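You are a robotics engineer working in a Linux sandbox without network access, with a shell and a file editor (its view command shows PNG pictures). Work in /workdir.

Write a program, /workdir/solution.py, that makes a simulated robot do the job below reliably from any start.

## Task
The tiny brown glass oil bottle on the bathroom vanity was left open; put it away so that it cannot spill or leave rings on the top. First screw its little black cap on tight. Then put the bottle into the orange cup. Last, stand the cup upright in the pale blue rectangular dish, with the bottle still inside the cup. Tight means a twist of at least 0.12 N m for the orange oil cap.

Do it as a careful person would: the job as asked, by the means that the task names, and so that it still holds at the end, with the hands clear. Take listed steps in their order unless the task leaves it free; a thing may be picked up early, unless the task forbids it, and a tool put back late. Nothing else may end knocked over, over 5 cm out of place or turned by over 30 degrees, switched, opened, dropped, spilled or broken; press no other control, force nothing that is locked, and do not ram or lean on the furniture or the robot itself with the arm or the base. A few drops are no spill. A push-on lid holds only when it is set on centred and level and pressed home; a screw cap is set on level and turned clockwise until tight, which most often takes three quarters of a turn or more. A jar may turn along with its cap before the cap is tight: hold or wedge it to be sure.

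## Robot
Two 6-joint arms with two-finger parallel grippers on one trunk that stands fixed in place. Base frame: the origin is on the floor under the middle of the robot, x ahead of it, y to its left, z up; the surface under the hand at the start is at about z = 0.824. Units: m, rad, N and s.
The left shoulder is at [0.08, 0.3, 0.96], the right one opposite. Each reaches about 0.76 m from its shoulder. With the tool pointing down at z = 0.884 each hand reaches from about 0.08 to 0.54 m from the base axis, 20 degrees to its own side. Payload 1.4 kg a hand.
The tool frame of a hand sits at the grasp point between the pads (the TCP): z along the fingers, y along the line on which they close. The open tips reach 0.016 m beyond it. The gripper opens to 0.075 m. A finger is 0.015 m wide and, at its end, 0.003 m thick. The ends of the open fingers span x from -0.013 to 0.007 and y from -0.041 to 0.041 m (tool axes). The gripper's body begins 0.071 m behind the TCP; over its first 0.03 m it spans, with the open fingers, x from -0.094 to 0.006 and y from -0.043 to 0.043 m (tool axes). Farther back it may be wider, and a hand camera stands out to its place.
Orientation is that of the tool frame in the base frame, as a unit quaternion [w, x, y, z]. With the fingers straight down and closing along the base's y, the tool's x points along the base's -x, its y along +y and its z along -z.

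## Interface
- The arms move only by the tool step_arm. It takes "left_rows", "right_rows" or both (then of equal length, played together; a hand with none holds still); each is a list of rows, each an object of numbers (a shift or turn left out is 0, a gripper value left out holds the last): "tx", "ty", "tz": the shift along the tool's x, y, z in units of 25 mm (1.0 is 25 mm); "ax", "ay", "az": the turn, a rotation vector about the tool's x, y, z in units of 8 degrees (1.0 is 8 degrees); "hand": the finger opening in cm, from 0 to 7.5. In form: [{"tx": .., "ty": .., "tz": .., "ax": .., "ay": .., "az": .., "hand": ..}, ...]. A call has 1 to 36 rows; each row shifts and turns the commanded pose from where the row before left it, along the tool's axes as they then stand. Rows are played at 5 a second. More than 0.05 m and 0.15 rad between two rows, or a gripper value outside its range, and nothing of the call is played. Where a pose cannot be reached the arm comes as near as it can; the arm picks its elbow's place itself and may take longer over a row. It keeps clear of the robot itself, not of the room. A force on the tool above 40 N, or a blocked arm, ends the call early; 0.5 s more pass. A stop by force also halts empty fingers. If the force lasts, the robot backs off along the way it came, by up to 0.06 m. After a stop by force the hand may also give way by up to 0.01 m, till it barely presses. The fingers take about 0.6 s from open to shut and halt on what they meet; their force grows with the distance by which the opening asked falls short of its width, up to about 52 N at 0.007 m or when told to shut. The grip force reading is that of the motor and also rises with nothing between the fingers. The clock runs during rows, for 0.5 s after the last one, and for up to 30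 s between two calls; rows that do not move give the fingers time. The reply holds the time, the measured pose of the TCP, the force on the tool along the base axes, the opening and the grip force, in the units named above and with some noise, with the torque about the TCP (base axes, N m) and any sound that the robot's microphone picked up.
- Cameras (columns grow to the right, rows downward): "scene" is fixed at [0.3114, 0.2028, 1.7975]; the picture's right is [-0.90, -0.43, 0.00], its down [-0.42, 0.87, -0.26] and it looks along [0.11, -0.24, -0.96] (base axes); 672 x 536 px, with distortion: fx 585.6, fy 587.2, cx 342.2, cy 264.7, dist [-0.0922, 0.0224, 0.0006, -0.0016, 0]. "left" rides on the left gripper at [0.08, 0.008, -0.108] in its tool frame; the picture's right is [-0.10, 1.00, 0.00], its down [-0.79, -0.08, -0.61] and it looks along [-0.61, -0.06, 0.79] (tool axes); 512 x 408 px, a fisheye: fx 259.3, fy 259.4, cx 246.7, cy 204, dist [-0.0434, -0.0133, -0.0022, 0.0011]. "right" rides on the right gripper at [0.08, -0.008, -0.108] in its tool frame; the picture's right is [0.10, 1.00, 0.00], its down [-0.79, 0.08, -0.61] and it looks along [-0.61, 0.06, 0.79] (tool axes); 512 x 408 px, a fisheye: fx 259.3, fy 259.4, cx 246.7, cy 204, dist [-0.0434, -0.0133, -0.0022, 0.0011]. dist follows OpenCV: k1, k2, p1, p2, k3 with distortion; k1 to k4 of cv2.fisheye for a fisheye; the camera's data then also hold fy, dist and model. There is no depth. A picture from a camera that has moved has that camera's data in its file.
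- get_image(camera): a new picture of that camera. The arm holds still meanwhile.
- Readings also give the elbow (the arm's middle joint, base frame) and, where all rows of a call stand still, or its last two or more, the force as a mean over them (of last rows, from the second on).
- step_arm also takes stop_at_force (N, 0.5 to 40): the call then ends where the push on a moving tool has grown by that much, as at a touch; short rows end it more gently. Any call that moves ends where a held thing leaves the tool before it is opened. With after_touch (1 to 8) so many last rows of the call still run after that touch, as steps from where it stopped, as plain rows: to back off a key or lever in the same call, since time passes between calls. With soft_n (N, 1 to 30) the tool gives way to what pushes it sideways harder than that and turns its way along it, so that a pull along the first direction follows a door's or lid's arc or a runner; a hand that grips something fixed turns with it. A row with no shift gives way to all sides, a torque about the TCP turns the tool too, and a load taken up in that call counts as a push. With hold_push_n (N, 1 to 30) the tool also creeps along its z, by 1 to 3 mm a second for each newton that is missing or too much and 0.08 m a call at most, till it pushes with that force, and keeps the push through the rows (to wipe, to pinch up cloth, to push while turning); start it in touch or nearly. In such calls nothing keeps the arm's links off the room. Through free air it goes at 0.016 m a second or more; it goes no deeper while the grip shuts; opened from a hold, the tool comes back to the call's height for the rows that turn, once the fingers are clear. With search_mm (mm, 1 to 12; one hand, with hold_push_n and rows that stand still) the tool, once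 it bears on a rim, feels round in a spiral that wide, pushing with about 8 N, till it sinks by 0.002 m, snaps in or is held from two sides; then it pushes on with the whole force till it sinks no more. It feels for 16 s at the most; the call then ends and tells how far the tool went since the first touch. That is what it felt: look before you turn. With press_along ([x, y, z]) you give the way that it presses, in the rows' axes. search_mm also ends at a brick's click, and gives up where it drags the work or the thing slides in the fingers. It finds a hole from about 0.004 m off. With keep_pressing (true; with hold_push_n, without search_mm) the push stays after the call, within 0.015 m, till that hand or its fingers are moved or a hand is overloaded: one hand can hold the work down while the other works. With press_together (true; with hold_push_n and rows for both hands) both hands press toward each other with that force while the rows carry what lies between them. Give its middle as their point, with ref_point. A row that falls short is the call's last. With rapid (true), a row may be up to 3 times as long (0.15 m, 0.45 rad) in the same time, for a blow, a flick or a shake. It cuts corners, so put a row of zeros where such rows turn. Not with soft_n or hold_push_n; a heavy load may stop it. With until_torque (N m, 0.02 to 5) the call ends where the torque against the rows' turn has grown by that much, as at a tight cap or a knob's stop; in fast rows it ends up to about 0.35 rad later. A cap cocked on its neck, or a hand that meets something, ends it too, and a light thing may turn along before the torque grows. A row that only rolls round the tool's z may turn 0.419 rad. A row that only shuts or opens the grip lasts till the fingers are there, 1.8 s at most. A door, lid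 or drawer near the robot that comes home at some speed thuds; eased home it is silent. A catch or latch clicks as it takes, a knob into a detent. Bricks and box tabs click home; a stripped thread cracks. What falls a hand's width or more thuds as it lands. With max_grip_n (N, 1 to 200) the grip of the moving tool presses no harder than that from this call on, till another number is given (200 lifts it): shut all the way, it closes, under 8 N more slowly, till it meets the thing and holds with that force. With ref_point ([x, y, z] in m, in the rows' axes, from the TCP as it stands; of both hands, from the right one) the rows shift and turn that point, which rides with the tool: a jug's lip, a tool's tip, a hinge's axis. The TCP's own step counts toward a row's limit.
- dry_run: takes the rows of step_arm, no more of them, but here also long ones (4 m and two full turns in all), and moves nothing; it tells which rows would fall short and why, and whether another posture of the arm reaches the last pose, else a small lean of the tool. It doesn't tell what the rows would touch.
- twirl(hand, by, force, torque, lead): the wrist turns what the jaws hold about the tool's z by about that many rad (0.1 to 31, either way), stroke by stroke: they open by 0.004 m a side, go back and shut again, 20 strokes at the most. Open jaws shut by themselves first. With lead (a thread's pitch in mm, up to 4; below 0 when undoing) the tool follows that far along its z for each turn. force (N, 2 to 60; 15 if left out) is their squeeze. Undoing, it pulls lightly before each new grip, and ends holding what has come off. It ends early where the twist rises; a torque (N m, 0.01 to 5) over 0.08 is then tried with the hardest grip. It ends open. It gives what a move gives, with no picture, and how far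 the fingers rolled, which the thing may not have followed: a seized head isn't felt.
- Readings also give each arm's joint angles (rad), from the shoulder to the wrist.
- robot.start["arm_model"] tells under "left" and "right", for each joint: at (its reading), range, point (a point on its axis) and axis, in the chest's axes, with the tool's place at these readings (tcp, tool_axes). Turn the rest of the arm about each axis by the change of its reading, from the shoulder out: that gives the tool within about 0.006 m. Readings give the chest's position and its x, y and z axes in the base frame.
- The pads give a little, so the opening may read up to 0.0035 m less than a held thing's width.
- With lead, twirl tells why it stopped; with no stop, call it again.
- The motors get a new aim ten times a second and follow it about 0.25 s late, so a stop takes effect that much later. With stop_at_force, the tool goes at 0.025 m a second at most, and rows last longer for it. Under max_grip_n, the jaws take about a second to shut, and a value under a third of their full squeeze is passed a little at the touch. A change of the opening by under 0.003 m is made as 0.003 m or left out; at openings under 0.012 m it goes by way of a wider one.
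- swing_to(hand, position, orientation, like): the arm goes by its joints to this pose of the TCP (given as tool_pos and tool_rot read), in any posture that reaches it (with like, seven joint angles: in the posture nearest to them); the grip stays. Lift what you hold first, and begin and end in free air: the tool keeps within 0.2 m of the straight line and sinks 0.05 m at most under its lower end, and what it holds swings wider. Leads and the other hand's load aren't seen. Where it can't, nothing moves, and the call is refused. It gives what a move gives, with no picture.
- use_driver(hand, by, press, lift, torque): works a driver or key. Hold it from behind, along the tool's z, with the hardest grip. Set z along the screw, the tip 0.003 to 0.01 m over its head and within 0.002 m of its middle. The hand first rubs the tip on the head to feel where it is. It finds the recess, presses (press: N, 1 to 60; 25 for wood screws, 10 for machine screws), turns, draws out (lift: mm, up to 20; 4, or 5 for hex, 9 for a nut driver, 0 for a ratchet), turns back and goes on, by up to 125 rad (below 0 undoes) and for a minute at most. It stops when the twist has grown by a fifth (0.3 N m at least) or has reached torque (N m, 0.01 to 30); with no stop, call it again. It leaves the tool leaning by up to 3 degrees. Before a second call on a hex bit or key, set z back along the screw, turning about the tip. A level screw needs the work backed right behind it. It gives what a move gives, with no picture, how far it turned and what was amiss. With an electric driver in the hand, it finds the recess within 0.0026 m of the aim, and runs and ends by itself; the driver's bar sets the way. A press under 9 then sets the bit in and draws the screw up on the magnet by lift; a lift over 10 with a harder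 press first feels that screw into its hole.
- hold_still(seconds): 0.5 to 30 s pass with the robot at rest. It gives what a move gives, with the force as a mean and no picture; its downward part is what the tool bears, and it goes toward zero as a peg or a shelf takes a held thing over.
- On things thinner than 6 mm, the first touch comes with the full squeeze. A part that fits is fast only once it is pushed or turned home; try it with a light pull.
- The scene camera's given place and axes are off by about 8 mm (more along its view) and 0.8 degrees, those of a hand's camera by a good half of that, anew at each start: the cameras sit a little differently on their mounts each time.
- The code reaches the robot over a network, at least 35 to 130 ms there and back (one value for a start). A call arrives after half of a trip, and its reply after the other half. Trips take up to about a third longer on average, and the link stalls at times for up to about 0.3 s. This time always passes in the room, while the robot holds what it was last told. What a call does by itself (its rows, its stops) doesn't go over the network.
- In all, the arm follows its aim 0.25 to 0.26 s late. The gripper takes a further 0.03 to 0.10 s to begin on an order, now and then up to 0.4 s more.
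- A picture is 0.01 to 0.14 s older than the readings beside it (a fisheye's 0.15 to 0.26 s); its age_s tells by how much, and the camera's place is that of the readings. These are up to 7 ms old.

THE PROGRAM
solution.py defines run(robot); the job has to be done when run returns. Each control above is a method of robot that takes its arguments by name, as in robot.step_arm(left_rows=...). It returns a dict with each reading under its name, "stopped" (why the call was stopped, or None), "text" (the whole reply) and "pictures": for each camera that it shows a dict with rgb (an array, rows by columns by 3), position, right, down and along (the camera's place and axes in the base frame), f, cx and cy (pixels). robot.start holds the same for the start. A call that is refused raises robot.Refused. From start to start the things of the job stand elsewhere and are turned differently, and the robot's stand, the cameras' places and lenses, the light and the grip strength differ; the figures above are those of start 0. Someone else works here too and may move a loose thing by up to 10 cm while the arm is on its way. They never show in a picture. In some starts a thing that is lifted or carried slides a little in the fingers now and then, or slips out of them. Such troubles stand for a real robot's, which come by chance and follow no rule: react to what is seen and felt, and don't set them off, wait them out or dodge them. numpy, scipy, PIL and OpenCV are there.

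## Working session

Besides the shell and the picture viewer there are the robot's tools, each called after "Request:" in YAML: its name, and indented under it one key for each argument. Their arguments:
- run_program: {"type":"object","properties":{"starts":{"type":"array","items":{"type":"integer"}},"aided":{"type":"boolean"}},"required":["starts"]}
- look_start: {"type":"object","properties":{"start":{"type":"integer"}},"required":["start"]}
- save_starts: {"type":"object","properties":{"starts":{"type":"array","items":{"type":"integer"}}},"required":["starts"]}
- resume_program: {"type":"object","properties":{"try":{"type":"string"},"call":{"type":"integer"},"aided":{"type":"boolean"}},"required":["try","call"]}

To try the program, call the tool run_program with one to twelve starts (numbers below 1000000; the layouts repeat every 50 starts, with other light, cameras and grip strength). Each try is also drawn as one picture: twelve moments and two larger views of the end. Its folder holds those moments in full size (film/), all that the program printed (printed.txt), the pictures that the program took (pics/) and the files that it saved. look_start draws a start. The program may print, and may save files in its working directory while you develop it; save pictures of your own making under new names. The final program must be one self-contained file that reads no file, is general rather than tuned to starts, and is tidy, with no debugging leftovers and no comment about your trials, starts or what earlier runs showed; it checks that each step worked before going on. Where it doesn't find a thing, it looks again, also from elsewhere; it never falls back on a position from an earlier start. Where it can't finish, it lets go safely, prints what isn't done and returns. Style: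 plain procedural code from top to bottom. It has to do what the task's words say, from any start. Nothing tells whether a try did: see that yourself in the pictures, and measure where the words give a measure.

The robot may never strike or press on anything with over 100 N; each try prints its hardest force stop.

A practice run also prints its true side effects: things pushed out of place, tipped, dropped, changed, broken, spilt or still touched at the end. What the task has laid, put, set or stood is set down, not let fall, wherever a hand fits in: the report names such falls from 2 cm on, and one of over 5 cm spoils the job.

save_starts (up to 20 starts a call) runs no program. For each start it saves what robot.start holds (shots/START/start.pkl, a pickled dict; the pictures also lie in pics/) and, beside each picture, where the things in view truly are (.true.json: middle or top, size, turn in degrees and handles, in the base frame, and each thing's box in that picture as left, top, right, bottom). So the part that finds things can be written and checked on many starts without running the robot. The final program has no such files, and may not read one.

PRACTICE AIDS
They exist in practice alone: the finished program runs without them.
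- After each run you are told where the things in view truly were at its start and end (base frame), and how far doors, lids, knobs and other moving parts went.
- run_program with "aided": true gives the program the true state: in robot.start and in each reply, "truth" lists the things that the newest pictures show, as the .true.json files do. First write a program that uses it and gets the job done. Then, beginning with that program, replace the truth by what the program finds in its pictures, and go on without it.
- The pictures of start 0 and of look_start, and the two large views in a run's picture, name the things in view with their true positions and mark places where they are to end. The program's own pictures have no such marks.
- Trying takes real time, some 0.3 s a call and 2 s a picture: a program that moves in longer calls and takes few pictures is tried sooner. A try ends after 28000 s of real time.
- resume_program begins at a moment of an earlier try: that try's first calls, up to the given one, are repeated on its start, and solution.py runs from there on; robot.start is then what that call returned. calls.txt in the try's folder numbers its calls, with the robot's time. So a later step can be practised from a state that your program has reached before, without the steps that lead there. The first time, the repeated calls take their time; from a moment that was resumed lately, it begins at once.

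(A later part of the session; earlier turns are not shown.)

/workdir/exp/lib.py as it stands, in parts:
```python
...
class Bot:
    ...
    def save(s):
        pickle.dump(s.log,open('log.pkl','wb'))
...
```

View /workdir/runs/032_start31/film.png

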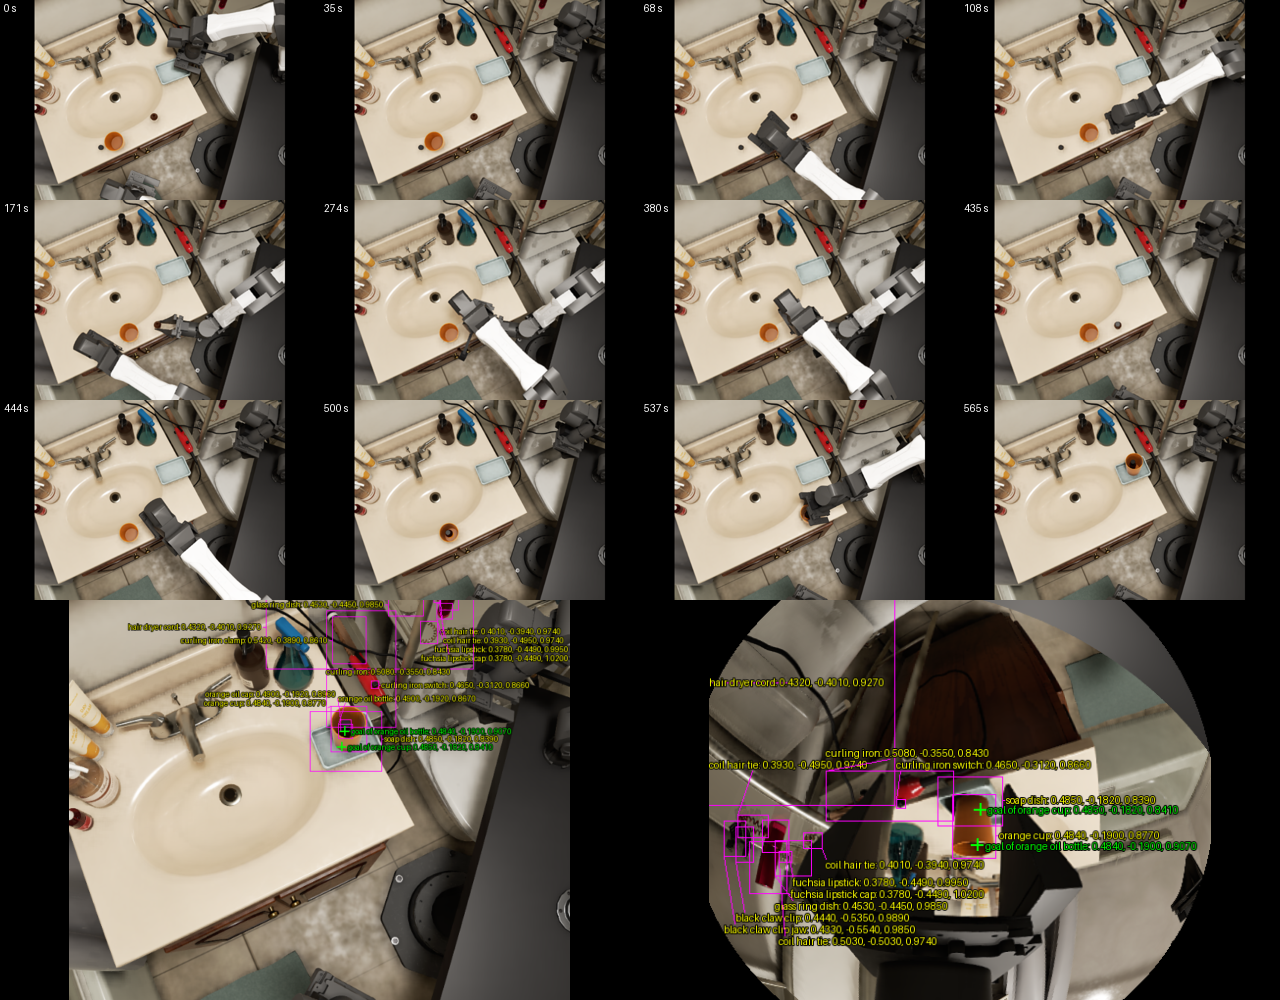

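View /workdir/runs/032_start36/film.png

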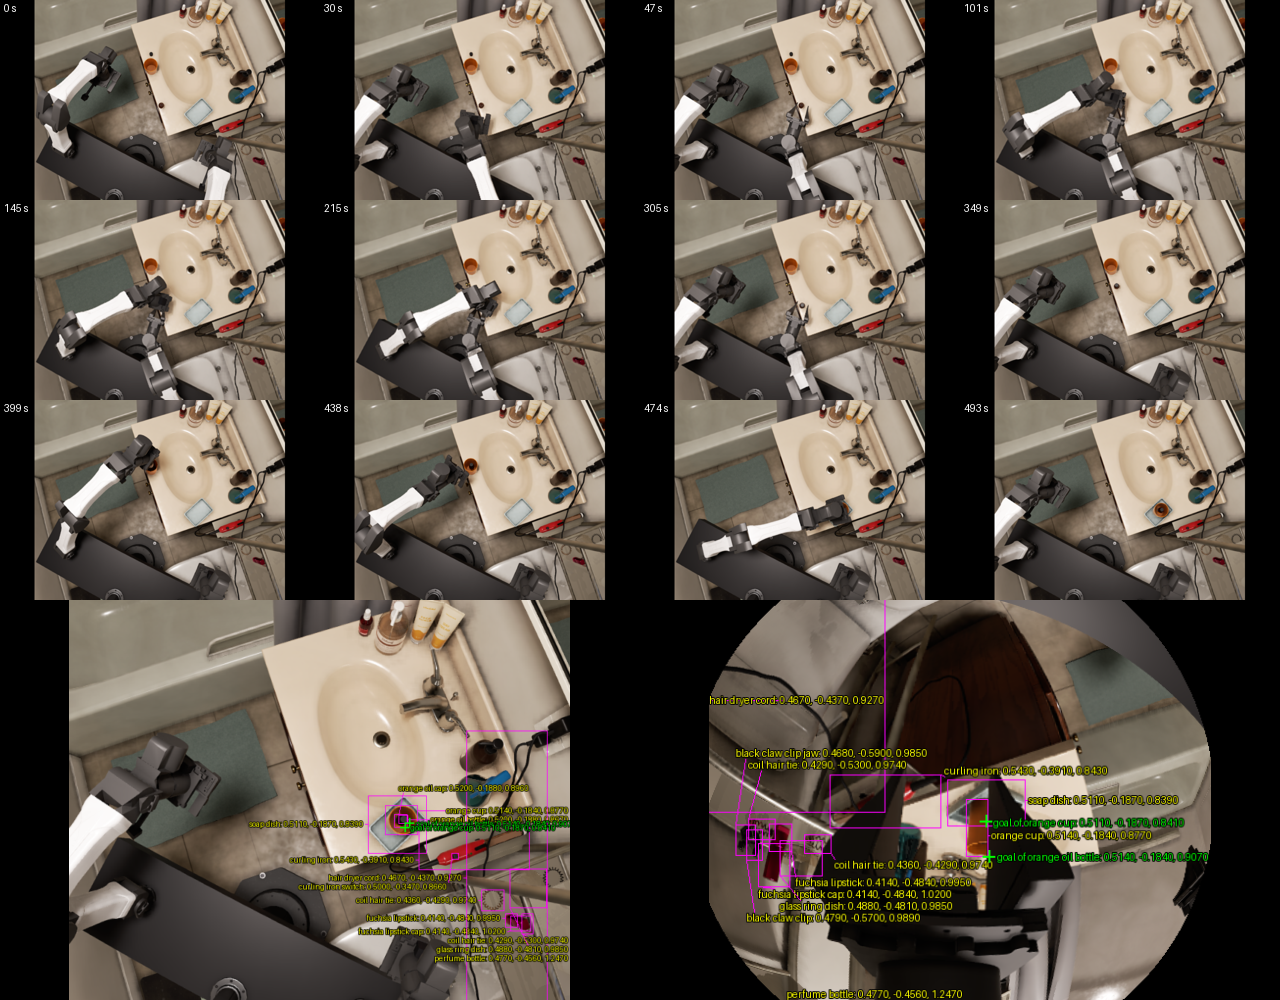

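```bash
cd /workdir && head -3 runs/032_start31/calls.txt | cut -c1-250; awk '{print}' runs/032_start31/calls.txt | sed -n 205,240p | cut -c1-170; echo; sed -n 150,182p runs/032_start36/calls.txt | cut -c1-170; ls runs/032_start31/pics | grep png | tr '\n' ' '; echo; ls runs/032_start36/pics | grep png | tr '\n' ' '
```

```text
1 2.2 s step_arm
2 5.0 s step_arm
3 5.0 s get_image
205 411.1 s get_image
206 413.3 s step_arm
207 416.7 s step_arm
208 417.5 s step_arm
209 417.6 s get_image
210 419.1 s step_arm
211 422.5 s step_arm
212 423.3 s step_arm
213 423.4 s get_image
214 426.9 s step_arm
215 428.5 s step_arm
216 430.9 s step_arm
217 431.6 s step_arm
218 434.7 s step_arm
219 434.8 s get_image
220 435.8 s get_image
221 436.0 s get_image
222 439.0 s step_arm
223 441.9 s step_arm
224 442.7 s step_arm
225 443.4 s step_arm
226 443.5 s get_image
227 443.8 s get_image
228 445.9 s step_arm
229 449.3 s step_arm
230 450.1 s step_arm
231 450.2 s get_image
232 451.7 s step_arm
233 455.1 s step_arm
234 455.9 s step_arm
235 456.0 s get_image
236 457.7 s step_arm
237 460.9 s step_arm
238 461.7 s step_arm
239 461.8 s get_image
240 464.6 s step_arm

150 329.7 s step_arm
151 333.1 s step_arm
152 333.9 s step_arm
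153 334.1 s get_image
154 335.9 s step_arm
155 336.9 s step_arm
156 337.8 s step_arm
157 337.9 s get_image
158 341.7 s step_arm
159 342.6 s step_arm
160 344.0 s step_arm
161 346.0 s step_arm
162 349.1 s step_arm
163 349.3 s get_image
164 356.8 s get_image
165 357.0 s get_image
166 360.0 s step_arm
167 363.2 s step_arm
168 364.1 s step_arm
169 364.9 s step_arm
170 365.0 s get_image
171 365.3 s get_image
172 367.6 s step_arm
173 371.1 s step_arm
174 374.5 s step_arm
175 375.3 s step_arm
176 375.5 s get_image
177 377.1 s step_arm
178 380.6 s step_arm
179 381.4 s step_arm
180 381.5 s get_image
181 385.2 s step_arm
182 388.6 s step_arm
000_left.png 000_right.png 000_scene.png 003_scene.png 004_scene.png 007_left.png 011_left.png 014_left.png 019_right.png 023_right.png 025_scene.png 026_scene.png 027_scene.png 033_left.png 034_scene.png 039_left.png 044_left.png 048_left.png 052_left.png 059_left.png 062_scene.png 067_right.png 068_scene.png 073_right.png 078_right.png 082_right.png 086_right.png 096_right.png 102_right.png 103_scene.png 107_right.png 111_right.png 117_right.png 123_left.png 124_scene.png 128_left.png 133_left.png 140_left.png 145_left.png 149_left.png 233_scene.png 234_scene.png 235_scene.png 239_left.png 240_scene.png 244_left.png 248_left.png 255_scene.png 256_scene.png 257_scene.png 262_left.png 263_scene.png 267_left.png 271_left.png 275_left.png 278_left.png 279_scene.png 281_left.png 295_scene.png 296_scene.png 300_right.png 301_scene.png 306_right.png 311_right.png 315_right.png 320_right.png 321_scene.png 324_right.png 327_right.png 328_scene.png 336_scene.png 337_scene.png 
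000_left.png 000_right.png 000_scene.png 003_scene.png 004_scene.png 009_left.png 013_left.png 016_left.png 021_right.png 025_right.png 028_right.png 031_scene.png 032_scene.png 033_scene.png 038_right.png 039_scene.png 044_right.png 047_right.png 052_right.png 057_left.png 058_scene.png 063_left.png 068_left.png 075_left.png 079_left.png 083_left.png 168_scene.png 169_scene.png 170_scene.png 174_left.png 175_scene.png 180_left.png 184_left.png 189_left.png 195_scene.png 196_scene.png 197_scene.png 202_left.png 203_scene.png 208_left.png 212_left.png 219_left.png 222_left.png 223_scene.png 225_left.png 238_scene.png 239_scene.png 244_left.png 245_scene.png 250_left.png 254_left.png 258_left.png 263_left.png 264_scene.png 267_left.png 270_left.png 271_scene.png 278_scene.png 279_scene.png 
```

```bash
cd /workdir && cat src/f_cap.py src/g_run.py
```

```text
# ---------------------------------------------------------------- capping the bottle
# The right hand holds the bottle low and nearly level, with its camera hanging off the vanity's edge.
# The left hand works above it, from the side.

LEAN = 16 * DEG


def turning_range(place, holder, tilts, first):
    """The longest run of azimuths, clockwise from first, at which the left hand can have the cap on the neck."""
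    runs = [[]]
    for azimuth in azimuth_of(holder[0]) + np.arange(first, -136, -7.5) * DEG:
        if all(room_for("left", GRIPS["top"], place, azimuth, tilt, [UP * 0.035], ["cap"], holder) > 0.006
               for tilt in tilts):
            runs[-1].append(azimuth)
        else:
            runs.append([])
    return max(runs, key=len)[:9]


def plan_turning(place, holder, cap_tilt):
    """The azimuths and lean for setting the cap on, and the tilt and azimuths for tightening it, or None."""
    for lean in (LEAN, -LEAN) if cap_tilt < 42 * DEG else (-LEAN,):
        setting = turning_range(place, holder, [cap_tilt, cap_tilt + lean], -90)
        if len(setting) > 1:
            for tilt in np.array([20, 25, 30, 40]) * DEG:
                stroke = turning_range(place, holder, [tilt], -45)
                if len(stroke) > 4:
                    return {"setting": setting[:4], "lean": lean, "tilt": tilt, "stroke": stroke}
    return None


def plan_hold(place, cap_tilt, least_room):
    """The azimuth and tilt at which the right hand holds a bottle at this place, and the plan of turning, or None."""
    body = GRIPS["body"]
    for tilts in ((88, 85), (81,)):
        for azimuth in bearing(S["vanity"][1][:, 0]) + np.arange(75, 24, -5) * DEG:
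            tilt = next((tilt for tilt in np.array(tilts) * DEG
                         if room_for("right", body, place, azimuth, tilt, way_in(body, azimuth)) > least_room), None)
            turning = tilt and plan_turning(place, (grip_pose(body, place, azimuth, tilt), body["width"]), cap_tilt)
            if turning:
                return azimuth, tilt, turning
    return None


def place_to_hold(cap_tilt):
    """The nearest place along the front at which the bottle can be held, also if it ends a little off, or None."""
    misses = np.array([[0, 0, 0], [5, 5, 0], [5, -5, 0]]) * MM @ S["vanity"][1].T
    for depth in (0.035, 0.026, 0.02):
        for place, gap in front_places("bottle", [depth]):
            if gap > 0.02 and all(plan_hold(place + miss, cap_tilt, 0.01) for miss in misses):
                return place
    return None


def hold_bottle(cap_tilt):
    """Has the right hand hold the bottle, after bringing that to the front if need be."""
    plan = plan_hold(place_of("bottle"), cap_tilt, 0.009)
    if not plan:
        goal = place_to_hold(cap_tilt)
        if goal is None:
            move_cup(lambda: place_to_hold(cap_tilt))
            raise Trouble("there was no room to hold the bottle")
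        shift_thing(GRIPS["waist"], goal, WAIST_TILTS)
        plan = plan_hold(place_of("bottle"), cap_tilt, 0.007)
    if not plan:
        raise Trouble("the bottle cannot be held where it stands")
    azimuth, tilt, turning = plan
    grasp("right", GRIPS["body"], azimuth, tilt)
    look("right")
    holder = grip_pose(GRIPS["body"], place_of("bottle"), azimuth, tilt), opening("right")
    S["turning"] = plan_turning(place_of("bottle"), holder, cap_tilt) or turning


def cap_from_neck(azimuth):
    """Where the cap's mouth is from the top of the neck: ahead along azimuth, aside and up."""
    return (place_of("cap") - apply(thing_pose("bottle"), UP * NECK_TOP)) @ turn(UP * azimuth)


def over_neck(azimuth, offset, lean=0.0):
    """The left hand's pose that has the cap's mouth at this offset from the top of the neck, leaning so far back."""
    bottle = thing_pose("bottle")
    axis = unit(bottle[1][:, 2] - heading(azimuth) * np.tan(lean))
    return bringing("cap", apply(bottle, UP * NECK_TOP) + turn(UP * azimuth) @ offset, azimuth, axis)


def feel_rim(azimuth, way):
    """Brings the cap over the neck and touches the neck's rim with its edge. Gives the height of that touch."""
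    behind = np.array([-5.5 * way, 0, 0])
    travel("left", over_neck(azimuth, behind + UP * 0.035), 0.11, step=0.018)
    check_load("left")
    settle("left", over_neck(azimuth, behind + UP * 0.022), 2 * MM, 2)
    check_load("left")
    settle("left", over_neck(azimuth, behind + UP * 0.01), 1.5 * MM, 2)
    ease_to("left", over_neck(azimuth, behind), 2.5)
    if cap_from_neck(azimuth)[2] < -7 * MM:
        raise Trouble("the cap does not meet the neck")
    return cap_from_neck(azimuth)[2]


def comes_off(azimuth, rim):
    """Lifts the cap lightly from the neck. If the thread has taken it, it is pressed down again."""
    ease_to("left", over_neck(azimuth, np.r_[cap_from_neck(azimuth)[:2], rim + 0.011]))
    if cap_from_neck(azimuth)[2] > rim + 0.003:
        return True
    ease_to("left", over_neck(azimuth, np.r_[cap_from_neck(azimuth)[:2], rim - 0.003]), 3.0)
    return False


def hook_on(azimuth, lean, aside, rim):
    """Draws the leaning cap over the neck until its low edge catches, and rights it. Tells whether it is on."""
    way, caught = np.sign(lean) * MM, rim - 2.7 * MM
    settle("left", over_neck(azimuth, [-4.5 * way, aside, rim + 0.006], lean), 1.2 * MM, 3)
    for forward in range(-3, 19, 3):
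        ease_to("left", over_neck(azimuth, [forward * way, aside, rim - 0.002], lean), 2.0)
        ahead, _, up = cap_from_neck(azimuth)
        if up < caught or ahead / way > 8:
            break
    for left_over in (lean, lean / 2):
        ease_to("left", over_neck(azimuth, [ahead - 2.5 * way, aside, rim - 0.003], left_over), 3.0)
    if not holds("left", GRIPS["cap"]):
        raise Trouble("the cap has slipped out")
    return rim - 9 * MM < cap_from_neck(azimuth)[2] < caught


def seat_cap(azimuth, lean):
    rim, asides = feel_rim(azimuth, np.sign(lean) * MM), [0, 2 * MM, -2 * MM]
    while comes_off(azimuth, rim):
        if not asides:
            raise Trouble("the cap does not go over the neck")
        if hook_on(azimuth, lean, asides.pop(0), rim):
            break


def twist_cap(angle, limit):
    """Turns the cap clockwise while pressing it down, then opens the fingers. Tells whether the twist rose to limit."""
    start, (foot, axes) = tool_pose("left"), thing_pose("bottle")
    aims = [shifted(as_read("left", turned_about(start, foot, -axes[:, 2] * part)), -UP * 0.003)
            for part in np.linspace(0, angle, 5)[1:]]
    stop = command("left", aims, swing=0.05, until_torque=limit)
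    twist = (S["now"]["left_ft_torque"][2] - S["now"]["right_ft_torque"][2]) / 2
    stopped = "torque" in (stop or "") or twist > 0.19
    S["turned"] += 0 if stopped else azimuth_of(start) - azimuth_of(tool_pose("left"))
    set_fingers("left", GRIPS["top"]["open"])
    return stopped


def plan_cap():
    return plan_carry(["left"], GRIPS["cap"], None, 0.11, CAP_TILTS)


def put_cap_on():
    locate("cup", "bottle", "cap")
    if not plan_cap():
        move_cup(plan_cap)
        locate("cup", "bottle", "cap")
    plan = plan_cap()
    if not plan:
        raise Trouble("the cap is out of reach")
    _, tilt, azimuth = plan
    hold_bottle(tilt)
    grasp("left", GRIPS["cap"], azimuth, tilt)
    raise_to("left", 0.02)
    check_load("left")
    setting = S["turning"]["setting"]
    seat_cap(setting[0], S["turning"]["lean"])
    S["turned"] = 0.0
    twist_cap(setting[0] - setting[-1], 0.15)
    del S["grip"]["left"]
    S["holder"]["cap"] = None
    S["known"].discard("cap")
    S["shape"]["bottle"] = SHAPES["bottle"][:1] + [SHAPES["cap"][0] + UP * CAP_SEAT]
    S["done"].add("cap on")


def grip_cap():
    """Takes the open left hand round to the start of a stroke and shuts it on the cap."""
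    top, tilt, azimuths = GRIPS["top"], S["turning"]["tilt"], S["turning"]["stroke"]
    point, present = apply(thing_pose("bottle"), UP * top["height"]), azimuth_of(tool_pose("left"))
    way = [tool_at(point, leaning(azimuth, tilt), top["depth"]) for azimuth in azimuths[::-1]
           if azimuth > present - 4 * DEG or azimuth == azimuths[0]]
    go("left", *way, swing=0.14)
    settle("left", way[-1])
    set_fingers("left", 0, top["force"])
    if opening("left") < 0.0135:
        set_fingers("left", top["open"])
        S["done"].discard("cap on")
        S["shape"]["bottle"] = SHAPES["bottle"]
        S["loose"].add("cap")
        raise Trouble("the cap is not on the neck")
    if not (holds("left", top) and holds("right", GRIPS["body"])):
        raise Trouble("the fingers did not close on the cap")


def tighten_cap():
    """Turns the cap stroke by stroke until three strokes in a row meet its stop."""
    top = GRIPS["top"]
    if "right" not in S["grip"]:
        locate("cup", "bottle")
        hold_bottle(30 * DEG)
        set_fingers("left", top["open"])
        pose = grip_pose(top, place_of("bottle"), S["turning"]["stroke"][-1], S["turning"]["tilt"])
        travel("left", shifted(pose, UP * 0.035))
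        look("left")
        go("left", grip_pose(top, place_of("bottle"), azimuth_of(pose), tilt_of(pose)), step=0.005)
    stops = 0
    for _ in range(24):
        grip_cap()
        stopped = twist_cap(np.ptp(S["turning"]["stroke"]), 0.25 if stops else 0.15)
        stops = stops + 1 if stopped and S["turned"] > 120 * DEG else 0
        if stops == 3:
            break
    else:
        raise Trouble("the cap does not run down its thread to the stop")
    S["done"].add("cap tight")
    go("left", shifted(tool_pose("left"), UP * 0.04), step=0.008)
    park("left")
    release("right")


# ---------------------------------------------------------------- putting it away

OVER_CUP = 0.1
OVER_DISH = 0.036


def room_in_cup(pose, width):
    """How near the fingers, at this pose and opening, come to the cup's wall from inside."""
    edges = hand_model(round(width / MM))["edges"]
    v = apply(pose, edges[edges[:, 2] > -0.06]) - place_of("cup")
    wall = CUP_MOUTH - 0.066 * np.maximum(height("cup") - v[:, 2], 0)
    return least_gap(np.c_[wall - np.hypot(v[:, 0], v[:, 1]), v[:, 2] - height("cup")])


def place_in_cup(azimuth):
    """The place on the cup's floor that leaves the most room for the fingers that hold the bottle."""
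    places = [place_of("cup") + UP * CUP_FLOOR + heading(azimuth) * ahead * MM for ahead in range(9)]
    return max(places, key=lambda place: room_in_cup(bringing("bottle", place, azimuth), GRIPS["top"]["open"]))


def bottle_shows_in_cup(view):
    """Whether something dark stands within the cup's rim, in a picture from above."""
    rim = place_of("cup") + lathe([(0.8 * CUP_MOUTH / MM, height("cup") / MM)])
    colours = view["colour"][paint(view, camera_pose(view), [rim]) > 0]
    wall = np.average(colours.max(1), weights=likeness("cup", colours) + 1e-6)
    return np.percentile(colours.max(1), 5) < 0.55 * wall


def check_cup():
    """Finds the cup and makes sure that the bottle is in it."""
    locate("cup")
    if not any(bottle_shows_in_cup(take_view("scene")) for _ in range(2)):
        S["done"].discard("bottle in cup")
        S["loose"].add("bottle")
        raise Trouble("the bottle is not in the cup")


def see_swing(hand):
    """Sees how far the bottle has swung down about the line between the pads."""
    come_to_rest(hand)
    view, start, tool = take_view(hand), local_pose("bottle"), tool_pose(hand)
    clear, pivot = clear_pixels(view, "bottle"), UP * S["grip"][hand]["depth"]
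    way = np.sign(np.cross(start[1][:, 2], UP @ tool[1])[1])
    poses, scores = [turned_about(start, pivot, [0, way * angle, 0]) for angle in np.arange(0, 91, 3) * DEG], []
    for pose in poses:
        camera = compose(inverse(compose(tool, pose)), camera_pose(view))
        points, ways, trust = outline_of(view, "bottle", camera)
        scores.append(outline_score(view, "bottle", *pixels_and_normals(view, camera, points, ways), trust, clear))
    foot, S["axes"]["bottle"] = poses[np.argmax(scores)]
    S["x"][S["slot"]["bottle"]] = np.r_[foot, 0, 0, 0]
    allow_sliding("bottle", 2 * MM, 10 * DEG)
    study(view)


def plan_swivel():
    """A hand that can lift the lying bottle's cap in an arc over its foot; its azimuth, and its places and tilts."""
    grip, (foot, axes) = GRIPS["swivel"], thing_pose("bottle")
    edge, cap = foot - UP * radius("bottle"), apply((foot, axes), UP * grip["height"])
    arc = [turned_about((cap, axes), edge, np.cross(axes[:, 2], UP) * angle)[0] + UP * (0.004 * angle - grip["height"])
           for angle in np.linspace(0, np.pi / 2, 7)]
    choices = (1, 25, 25), (-1, 40, 70), (1, 15, 15), (1, 35, 25), (-1, 50, 70), (-1, 30, 65), (1, 45, 35)
    for way, first, last in choices:
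        azimuth, stages = bearing(way * axes[:, 2]), list(zip(arc, np.linspace(first, last, 7) * DEG))
        for hand in HANDS:
            if all(room_for(hand, grip, place, azimuth, tilt, way_in(grip, azimuth) if i == 0 else []) > 0.005
                   for i, (place, tilt) in enumerate(stages)):
                return hand, azimuth, stages
    raise Trouble("the bottle lies out of reach")


def stand_bottle_up():
    """Lifts the lying bottle by its cap, so lightly that it swings down between the pads, and stands it on the top."""
    grip = GRIPS["swivel"]
    hand, azimuth, stages = plan_swivel()
    grasp(hand, grip, azimuth, stages[0][1])
    miss = place_for(grip) - stages[0][0]
    go(hand, *[grip_pose(grip, place + miss, azimuth, tilt) for place, tilt in stages[1:]], step=0.006, swing=0.06)
    ease(hand, 0 * UP)
    set_fingers(hand, 0, GRIPS["top"]["force"])
    see_swing(hand)
    other = HANDS[hand == "left"]
    view_from(other, place_of("bottle") + UP * 0.02, 0, 45, 0.24)
    park(other)
    set_down(hand, [])
    look(hand)
    locate("cup", "bottle")
    if lean_of("bottle") > 30 * DEG:
        raise Trouble("the bottle does not stand")


def plan_into_cup():
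    return plan_carry(HANDS, GRIPS["top"], place_of("cup") + UP * CUP_FLOOR, OVER_CUP, TOP_TILTS, ["cup"])


def bring_bottle_into_cup():
    if not plan_into_cup():
        move_cup(plan_into_cup)
    hand = pick_up(GRIPS["top"], plan_into_cup())
    beside = place_of("cup") + unit(place_of("bottle") - place_of("cup")) * 0.08
    if flat_distance(place_of("bottle"), place_of("cup")) > 0.11 and azimuth_for(hand, beside, LOW) is not None:
        carry(hand, beside, LOW)
    for _ in range(3):
        carry(hand, place_of("cup"), OVER_CUP, ["cup"])
        look("scene")
        if "cup" in look(hand)[0] and flat_distance(place_of("bottle"), place_of("cup")) < 0.012:
            break
    else:
        raise Trouble("the cup is not under the bottle")
    azimuth = azimuth_of(tool_pose(hand))
    settle(hand, bringing("bottle", place_of("cup") + UP * (OVER_CUP - 0.005), azimuth), 2 * MM, 2)
    for level in (0.06, 0.03):
        pose = bringing("bottle", place_in_cup(azimuth) + UP * level, azimuth)
        go(hand, pose, step=0.005)
        settle(hand, pose, 2 * MM, 2)
    lower(hand, place_in_cup(azimuth))
    release(hand, TOP + CUP_FLOOR)


def put_bottle_in_cup():
    locate("cup")
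    if not bottle_shows_in_cup(take_view("scene")):
        locate("bottle")
        if lean_of("bottle") > 30 * DEG:
            stand_bottle_up()
        bring_bottle_into_cup()
    S["known"].discard("bottle")
    S["loose"].discard("bottle")
    S["done"].add("bottle in cup")


def cup_is_in_dish():
    return np.all(np.abs(apply(inverse(S["dish"]), place_of("cup")))[:2] < DISH[:2] - 0.028)


def plan_into_dish():
    return plan_carry(HANDS, GRIPS["cup"], S["dish"][0] + UP * DISH_FLOOR, OVER_DISH, CUP_TILTS)


def put_cup_in_dish():
    check_cup()
    if cup_is_in_dish():
        S["done"].add("cup in dish")
        return
    if not plan_into_dish():
        move_cup(plan_into_dish)
    hand = pick_up(GRIPS["cup"], plan_into_dish())
    halfway = min((place for place, gap in front_places("cup", [0.05])
                   if gap > 0.03 and apply(inverse(S["vanity"]), place)[1] > 0.14),
                  key=lambda place: flat_distance(place, S["dish"][0]), default=place_of("cup"))
    far = flat_distance(place_of("cup"), S["dish"][0]) > flat_distance(halfway, S["dish"][0]) + 0.03
    if far and azimuth_for(hand, halfway, LOW) is not None:
        carry(hand, halfway, LOW)
    for _ in range(3):
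        look("scene")
        if flat_distance(place_of("cup"), S["dish"][0]) < 0.015:
            break
        carry(hand, S["dish"][0] + UP * DISH_FLOOR, OVER_DISH, ["dish"])
    else:
        raise Trouble("the dish is not under the cup")
    lower(hand, S["dish"][0] + UP * DISH_FLOOR)
    release(hand, TOP + DISH_FLOOR)
    check_cup()
    if not cup_is_in_dish():
        raise Trouble("the cup is not in the dish")
    S["done"].add("cup in dish")


# ---------------------------------------------------------------- the job

def let_go(hand):
    """Sets down what the hand holds, and takes the hand out of the way."""
    grip = S["grip"].get(hand)
    if grip:
        come_to_rest(hand)
        home = S["taken_from"][grip["thing"]]
        if holds(hand, grip) and (grip is GRIPS["body"] or np.linalg.norm(place_of(grip["thing"]) - home) < 0.008):
            release(hand)
        elif holds(hand, grip):
            set_down(hand, [home])
        else:
            del S["grip"][hand]
            S["holder"][grip["thing"]] = None
            S["known"].discard(grip["thing"])
            S["loose"].add(grip["thing"])
    if tool_pose(hand)[0][2] < TOP + 0.11:
        set_fingers(hand, max(opening(hand), grip["open"] if grip else 0.03))
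        command(hand, [shifted(read_pose(hand), UP * 0.05)], step=0.008)
    park(hand)


def clear_hands():
    for hand in HANDS * 2:
        try:
            let_go(hand)
        except (Trouble, S["robot"].Refused) as trouble:
            print("trouble while letting go:", trouble)


STEPS = {"things found": survey, "cap on": put_cap_on, "cap tight": tighten_cap,
         "bottle in cup": put_bottle_in_cup, "cup in dish": put_cup_in_dish}


def run(robot):
    begin(robot)
    for _ in range(10):
        try:
            if S["grip"]:
                raise Trouble("a hand has not been able to let go")
            for result, step in STEPS.items():
                if result not in S["done"]:
                    step()
            print("done: the capped bottle stands in the cup, and the cup in the dish")
            return
        except (Trouble, robot.Refused) as trouble:
            print("trouble:", trouble)
            clear_hands()
    print("not done:", ", ".join(result for result in STEPS if result not in S["done"]))
```

```bash
cd /workdir && python3 - <<'E'
from PIL import Image, ImageDraw
fs=[("runs/032_start31/pics/233_scene.png"),("runs/032_start31/pics/248_left.png"),("runs/032_start31/pics/255_scene.png"),
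    ("runs/032_start36/pics/170_scene.png"),("runs/032_start36/pics/189_left.png"),("runs/032_start36/pics/195_scene.png")]
out=Image.new("RGB",(3*520,2*420))
for i,f in enumerate(fs):
    im=Image.open(f).convert("RGB")
    if "scene" in f:
        box=(220,220,428,388) if "31" in f else (230,130,438,298)
        im=im.crop(box)
    im=im.resize((520,420),Image.LANCZOS)
    ImageDraw.Draw(im).text((5,5),f[9:],fill=(255,255,0))
    out.paste(im,((i%3)*520,(i//3)*420))
out.save("m_slips.png")
E
grep -n -i "twist\|torque" runs/031_start*/dev.txt | cut -c1-170 | awk -F/ '{print $2"/"$3}' | tail -40
```

```text
031_start214/dev.txt:88:> twist_cap [0.654, 0.15] call 173 t=386
031_start214/dev.txt:89:     twist False turned 340 cap y-100.0 t0 [0.458, -0.018, 0.887] bottle y166.0 t0 [0.458, -0.018, 0.859] [0.13] [0.03]
031_start214/dev.txt:90:> twist_cap [0.654, 0.15] call 178 t=400
031_start214/dev.txt:91:   !! 179 step_arm ['stopped in row 9 (left hand): the torque grew by the amount asked; the commanded pose is now the measured one']
031_start214/dev.txt:92:     twist True turned 340 cap y-117.0 t0 [0.458, -0.019, 0.887] bottle y166.0 t0 [0.458, -0.019, 0.859] [-0.1] [0.05]
031_start214/dev.txt:93:> twist_cap [0.654, 0.25] call 184 t=416
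031_start214/dev.txt:94:   !! 185 step_arm ['stopped in row 8 (left hand): the torque grew by the amount asked; the commanded pose is now the measured one']
031_start214/dev.txt:95:     twist True turned 340 cap y-126.0 t0 [0.458, -0.021, 0.887] bottle y165.0 t0 [0.458, -0.021, 0.859] [-0.11] [0.08]
031_start214/dev.txt:96:> twist_cap [0.654, 0.25] call 191 t=434
031_start214/dev.txt:97:   !! 192 step_arm ['stopped in row 3 (left hand): the torque grew by the amount asked; the commanded pose is now the measured one']
031_start214/dev.txt:98:     twist True turned 340 cap y-126.0 t0 [0.458, -0.023, 0.887] bottle y165.0 t0 [0.458, -0.023, 0.859] [0.02] [-0.02]
031_start64/dev.txt:62:> twist_cap [0.131, 0.15] call 107 t=179
031_start64/dev.txt:63:     twist False turned 7 cap y-139.0 t0 [0.438, -0.027, 0.89] bottle y168.0 t0 [0.438, -0.027, 0.859] [0.08] [-0.03]
031_start64/dev.txt:65:> twist_cap [0.654, 0.15] call 112 t=190
031_start64/dev.txt:66:     twist False turned 44 cap y-176.0 t0 [0.438, -0.027, 0.89] bottle y168.0 t0 [0.438, -0.027, 0.859] [0.1] [0.02]
031_start64/dev.txt:67:> twist_cap [0.654, 0.15] call 117 t=204
031_start64/dev.txt:68:     twist False turned 81 cap y147.0 t0 [0.438, -0.027, 0.889] bottle y168.0 t0 [0.438, -0.027, 0.859] [0.1] [-0.05]
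031_start64/dev.txt:69:> twist_cap [0.654, 0.15] call 122 t=216
031_start64/dev.txt:70:     twist False turned 118 cap y110.0 t0 [0.438, -0.027, 0.889] bottle y168.0 t0 [0.438, -0.027, 0.859] [0.11] [0.03]
031_start64/dev.txt:71:> twist_cap [0.654, 0.15] call 129 t=236
031_start64/dev.txt:72:     twist False turned 155 cap y73.0 t0 [0.438, -0.027, 0.889] bottle y168.0 t0 [0.438, -0.027, 0.859] [0.09] [-0.05]
031_start64/dev.txt:73:> twist_cap [0.654, 0.15] call 134 t=250
031_start64/dev.txt:74:     twist False turned 192 cap y37.0 t0 [0.438, -0.027, 0.889] bottle y168.0 t0 [0.438, -0.027, 0.859] [0.07] [-0.01]
031_start64/dev.txt:75:> twist_cap [0.654, 0.15] call 140 t=267
031_start64/dev.txt:76:     twist False turned 229 cap y0.0 t0 [0.438, -0.027, 0.888] bottle y168.0 t0 [0.438, -0.027, 0.859] [0.06] [-0.01]
031_start64/dev.txt:77:> twist_cap [0.654, 0.15] call 145 t=280
031_start64/dev.txt:78:     twist False turned 267 cap y-37.0 t0 [0.438, -0.027, 0.888] bottle y168.0 t0 [0.438, -0.027, 0.859] [0.1] [-0.04]
031_start64/dev.txt:79:> twist_cap [0.654, 0.15] call 151 t=297
031_start64/dev.txt:80:     twist False turned 304 cap y-74.0 t0 [0.438, -0.028, 0.888] bottle y168.0 t0 [0.438, -0.028, 0.859] [0.11] [0.03]
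031_start64/dev.txt:81:> twist_cap [0.654, 0.15] call 156 t=310
031_start64/dev.txt:82:     twist False turned 341 cap y-110.0 t0 [0.438, -0.028, 0.887] bottle y168.0 t0 [0.438, -0.028, 0.859] [0.09] [-0.03]
031_start64/dev.txt:83:> twist_cap [0.654, 0.15] call 162 t=327
031_start64/dev.txt:84:   !! 163 step_arm ['stopped in row 7 (left hand): the torque grew by the amount asked; the commanded pose is now the measured one']
031_start64/dev.txt:85:     twist True turned 341 cap y-124.0 t0 [0.438, -0.029, 0.887] bottle y167.0 t0 [0.438, -0.029, 0.859] [-0.12] [0.08]
031_start64/dev.txt:86:> twist_cap [0.654, 0.25] call 167 t=339
031_start64/dev.txt:87:   !! 168 step_arm ['stopped in row 8 (left hand): the torque grew by the amount asked; the commanded pose is now the measured one']
031_start64/dev.txt:88:     twist True turned 341 cap y-134.0 t0 [0.438, -0.032, 0.887] bottle y166.0 t0 [0.438, -0.032, 0.859] [0.02] [-0.07]
031_start64/dev.txt:89:> twist_cap [0.654, 0.25] call 174 t=357
031_start64/dev.txt:90:   !! 175 step_arm ['stopped in row 3 (left hand): the torque grew by the amount asked; the commanded pose is now the measured one']
031_start64/dev.txt:91:     twist True turned 341 cap y-134.0 t0 [0.437, -0.032, 0.887] bottle y166.0 t0 [0.438, -0.033, 0.859] [0.03] [-0.06]
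```

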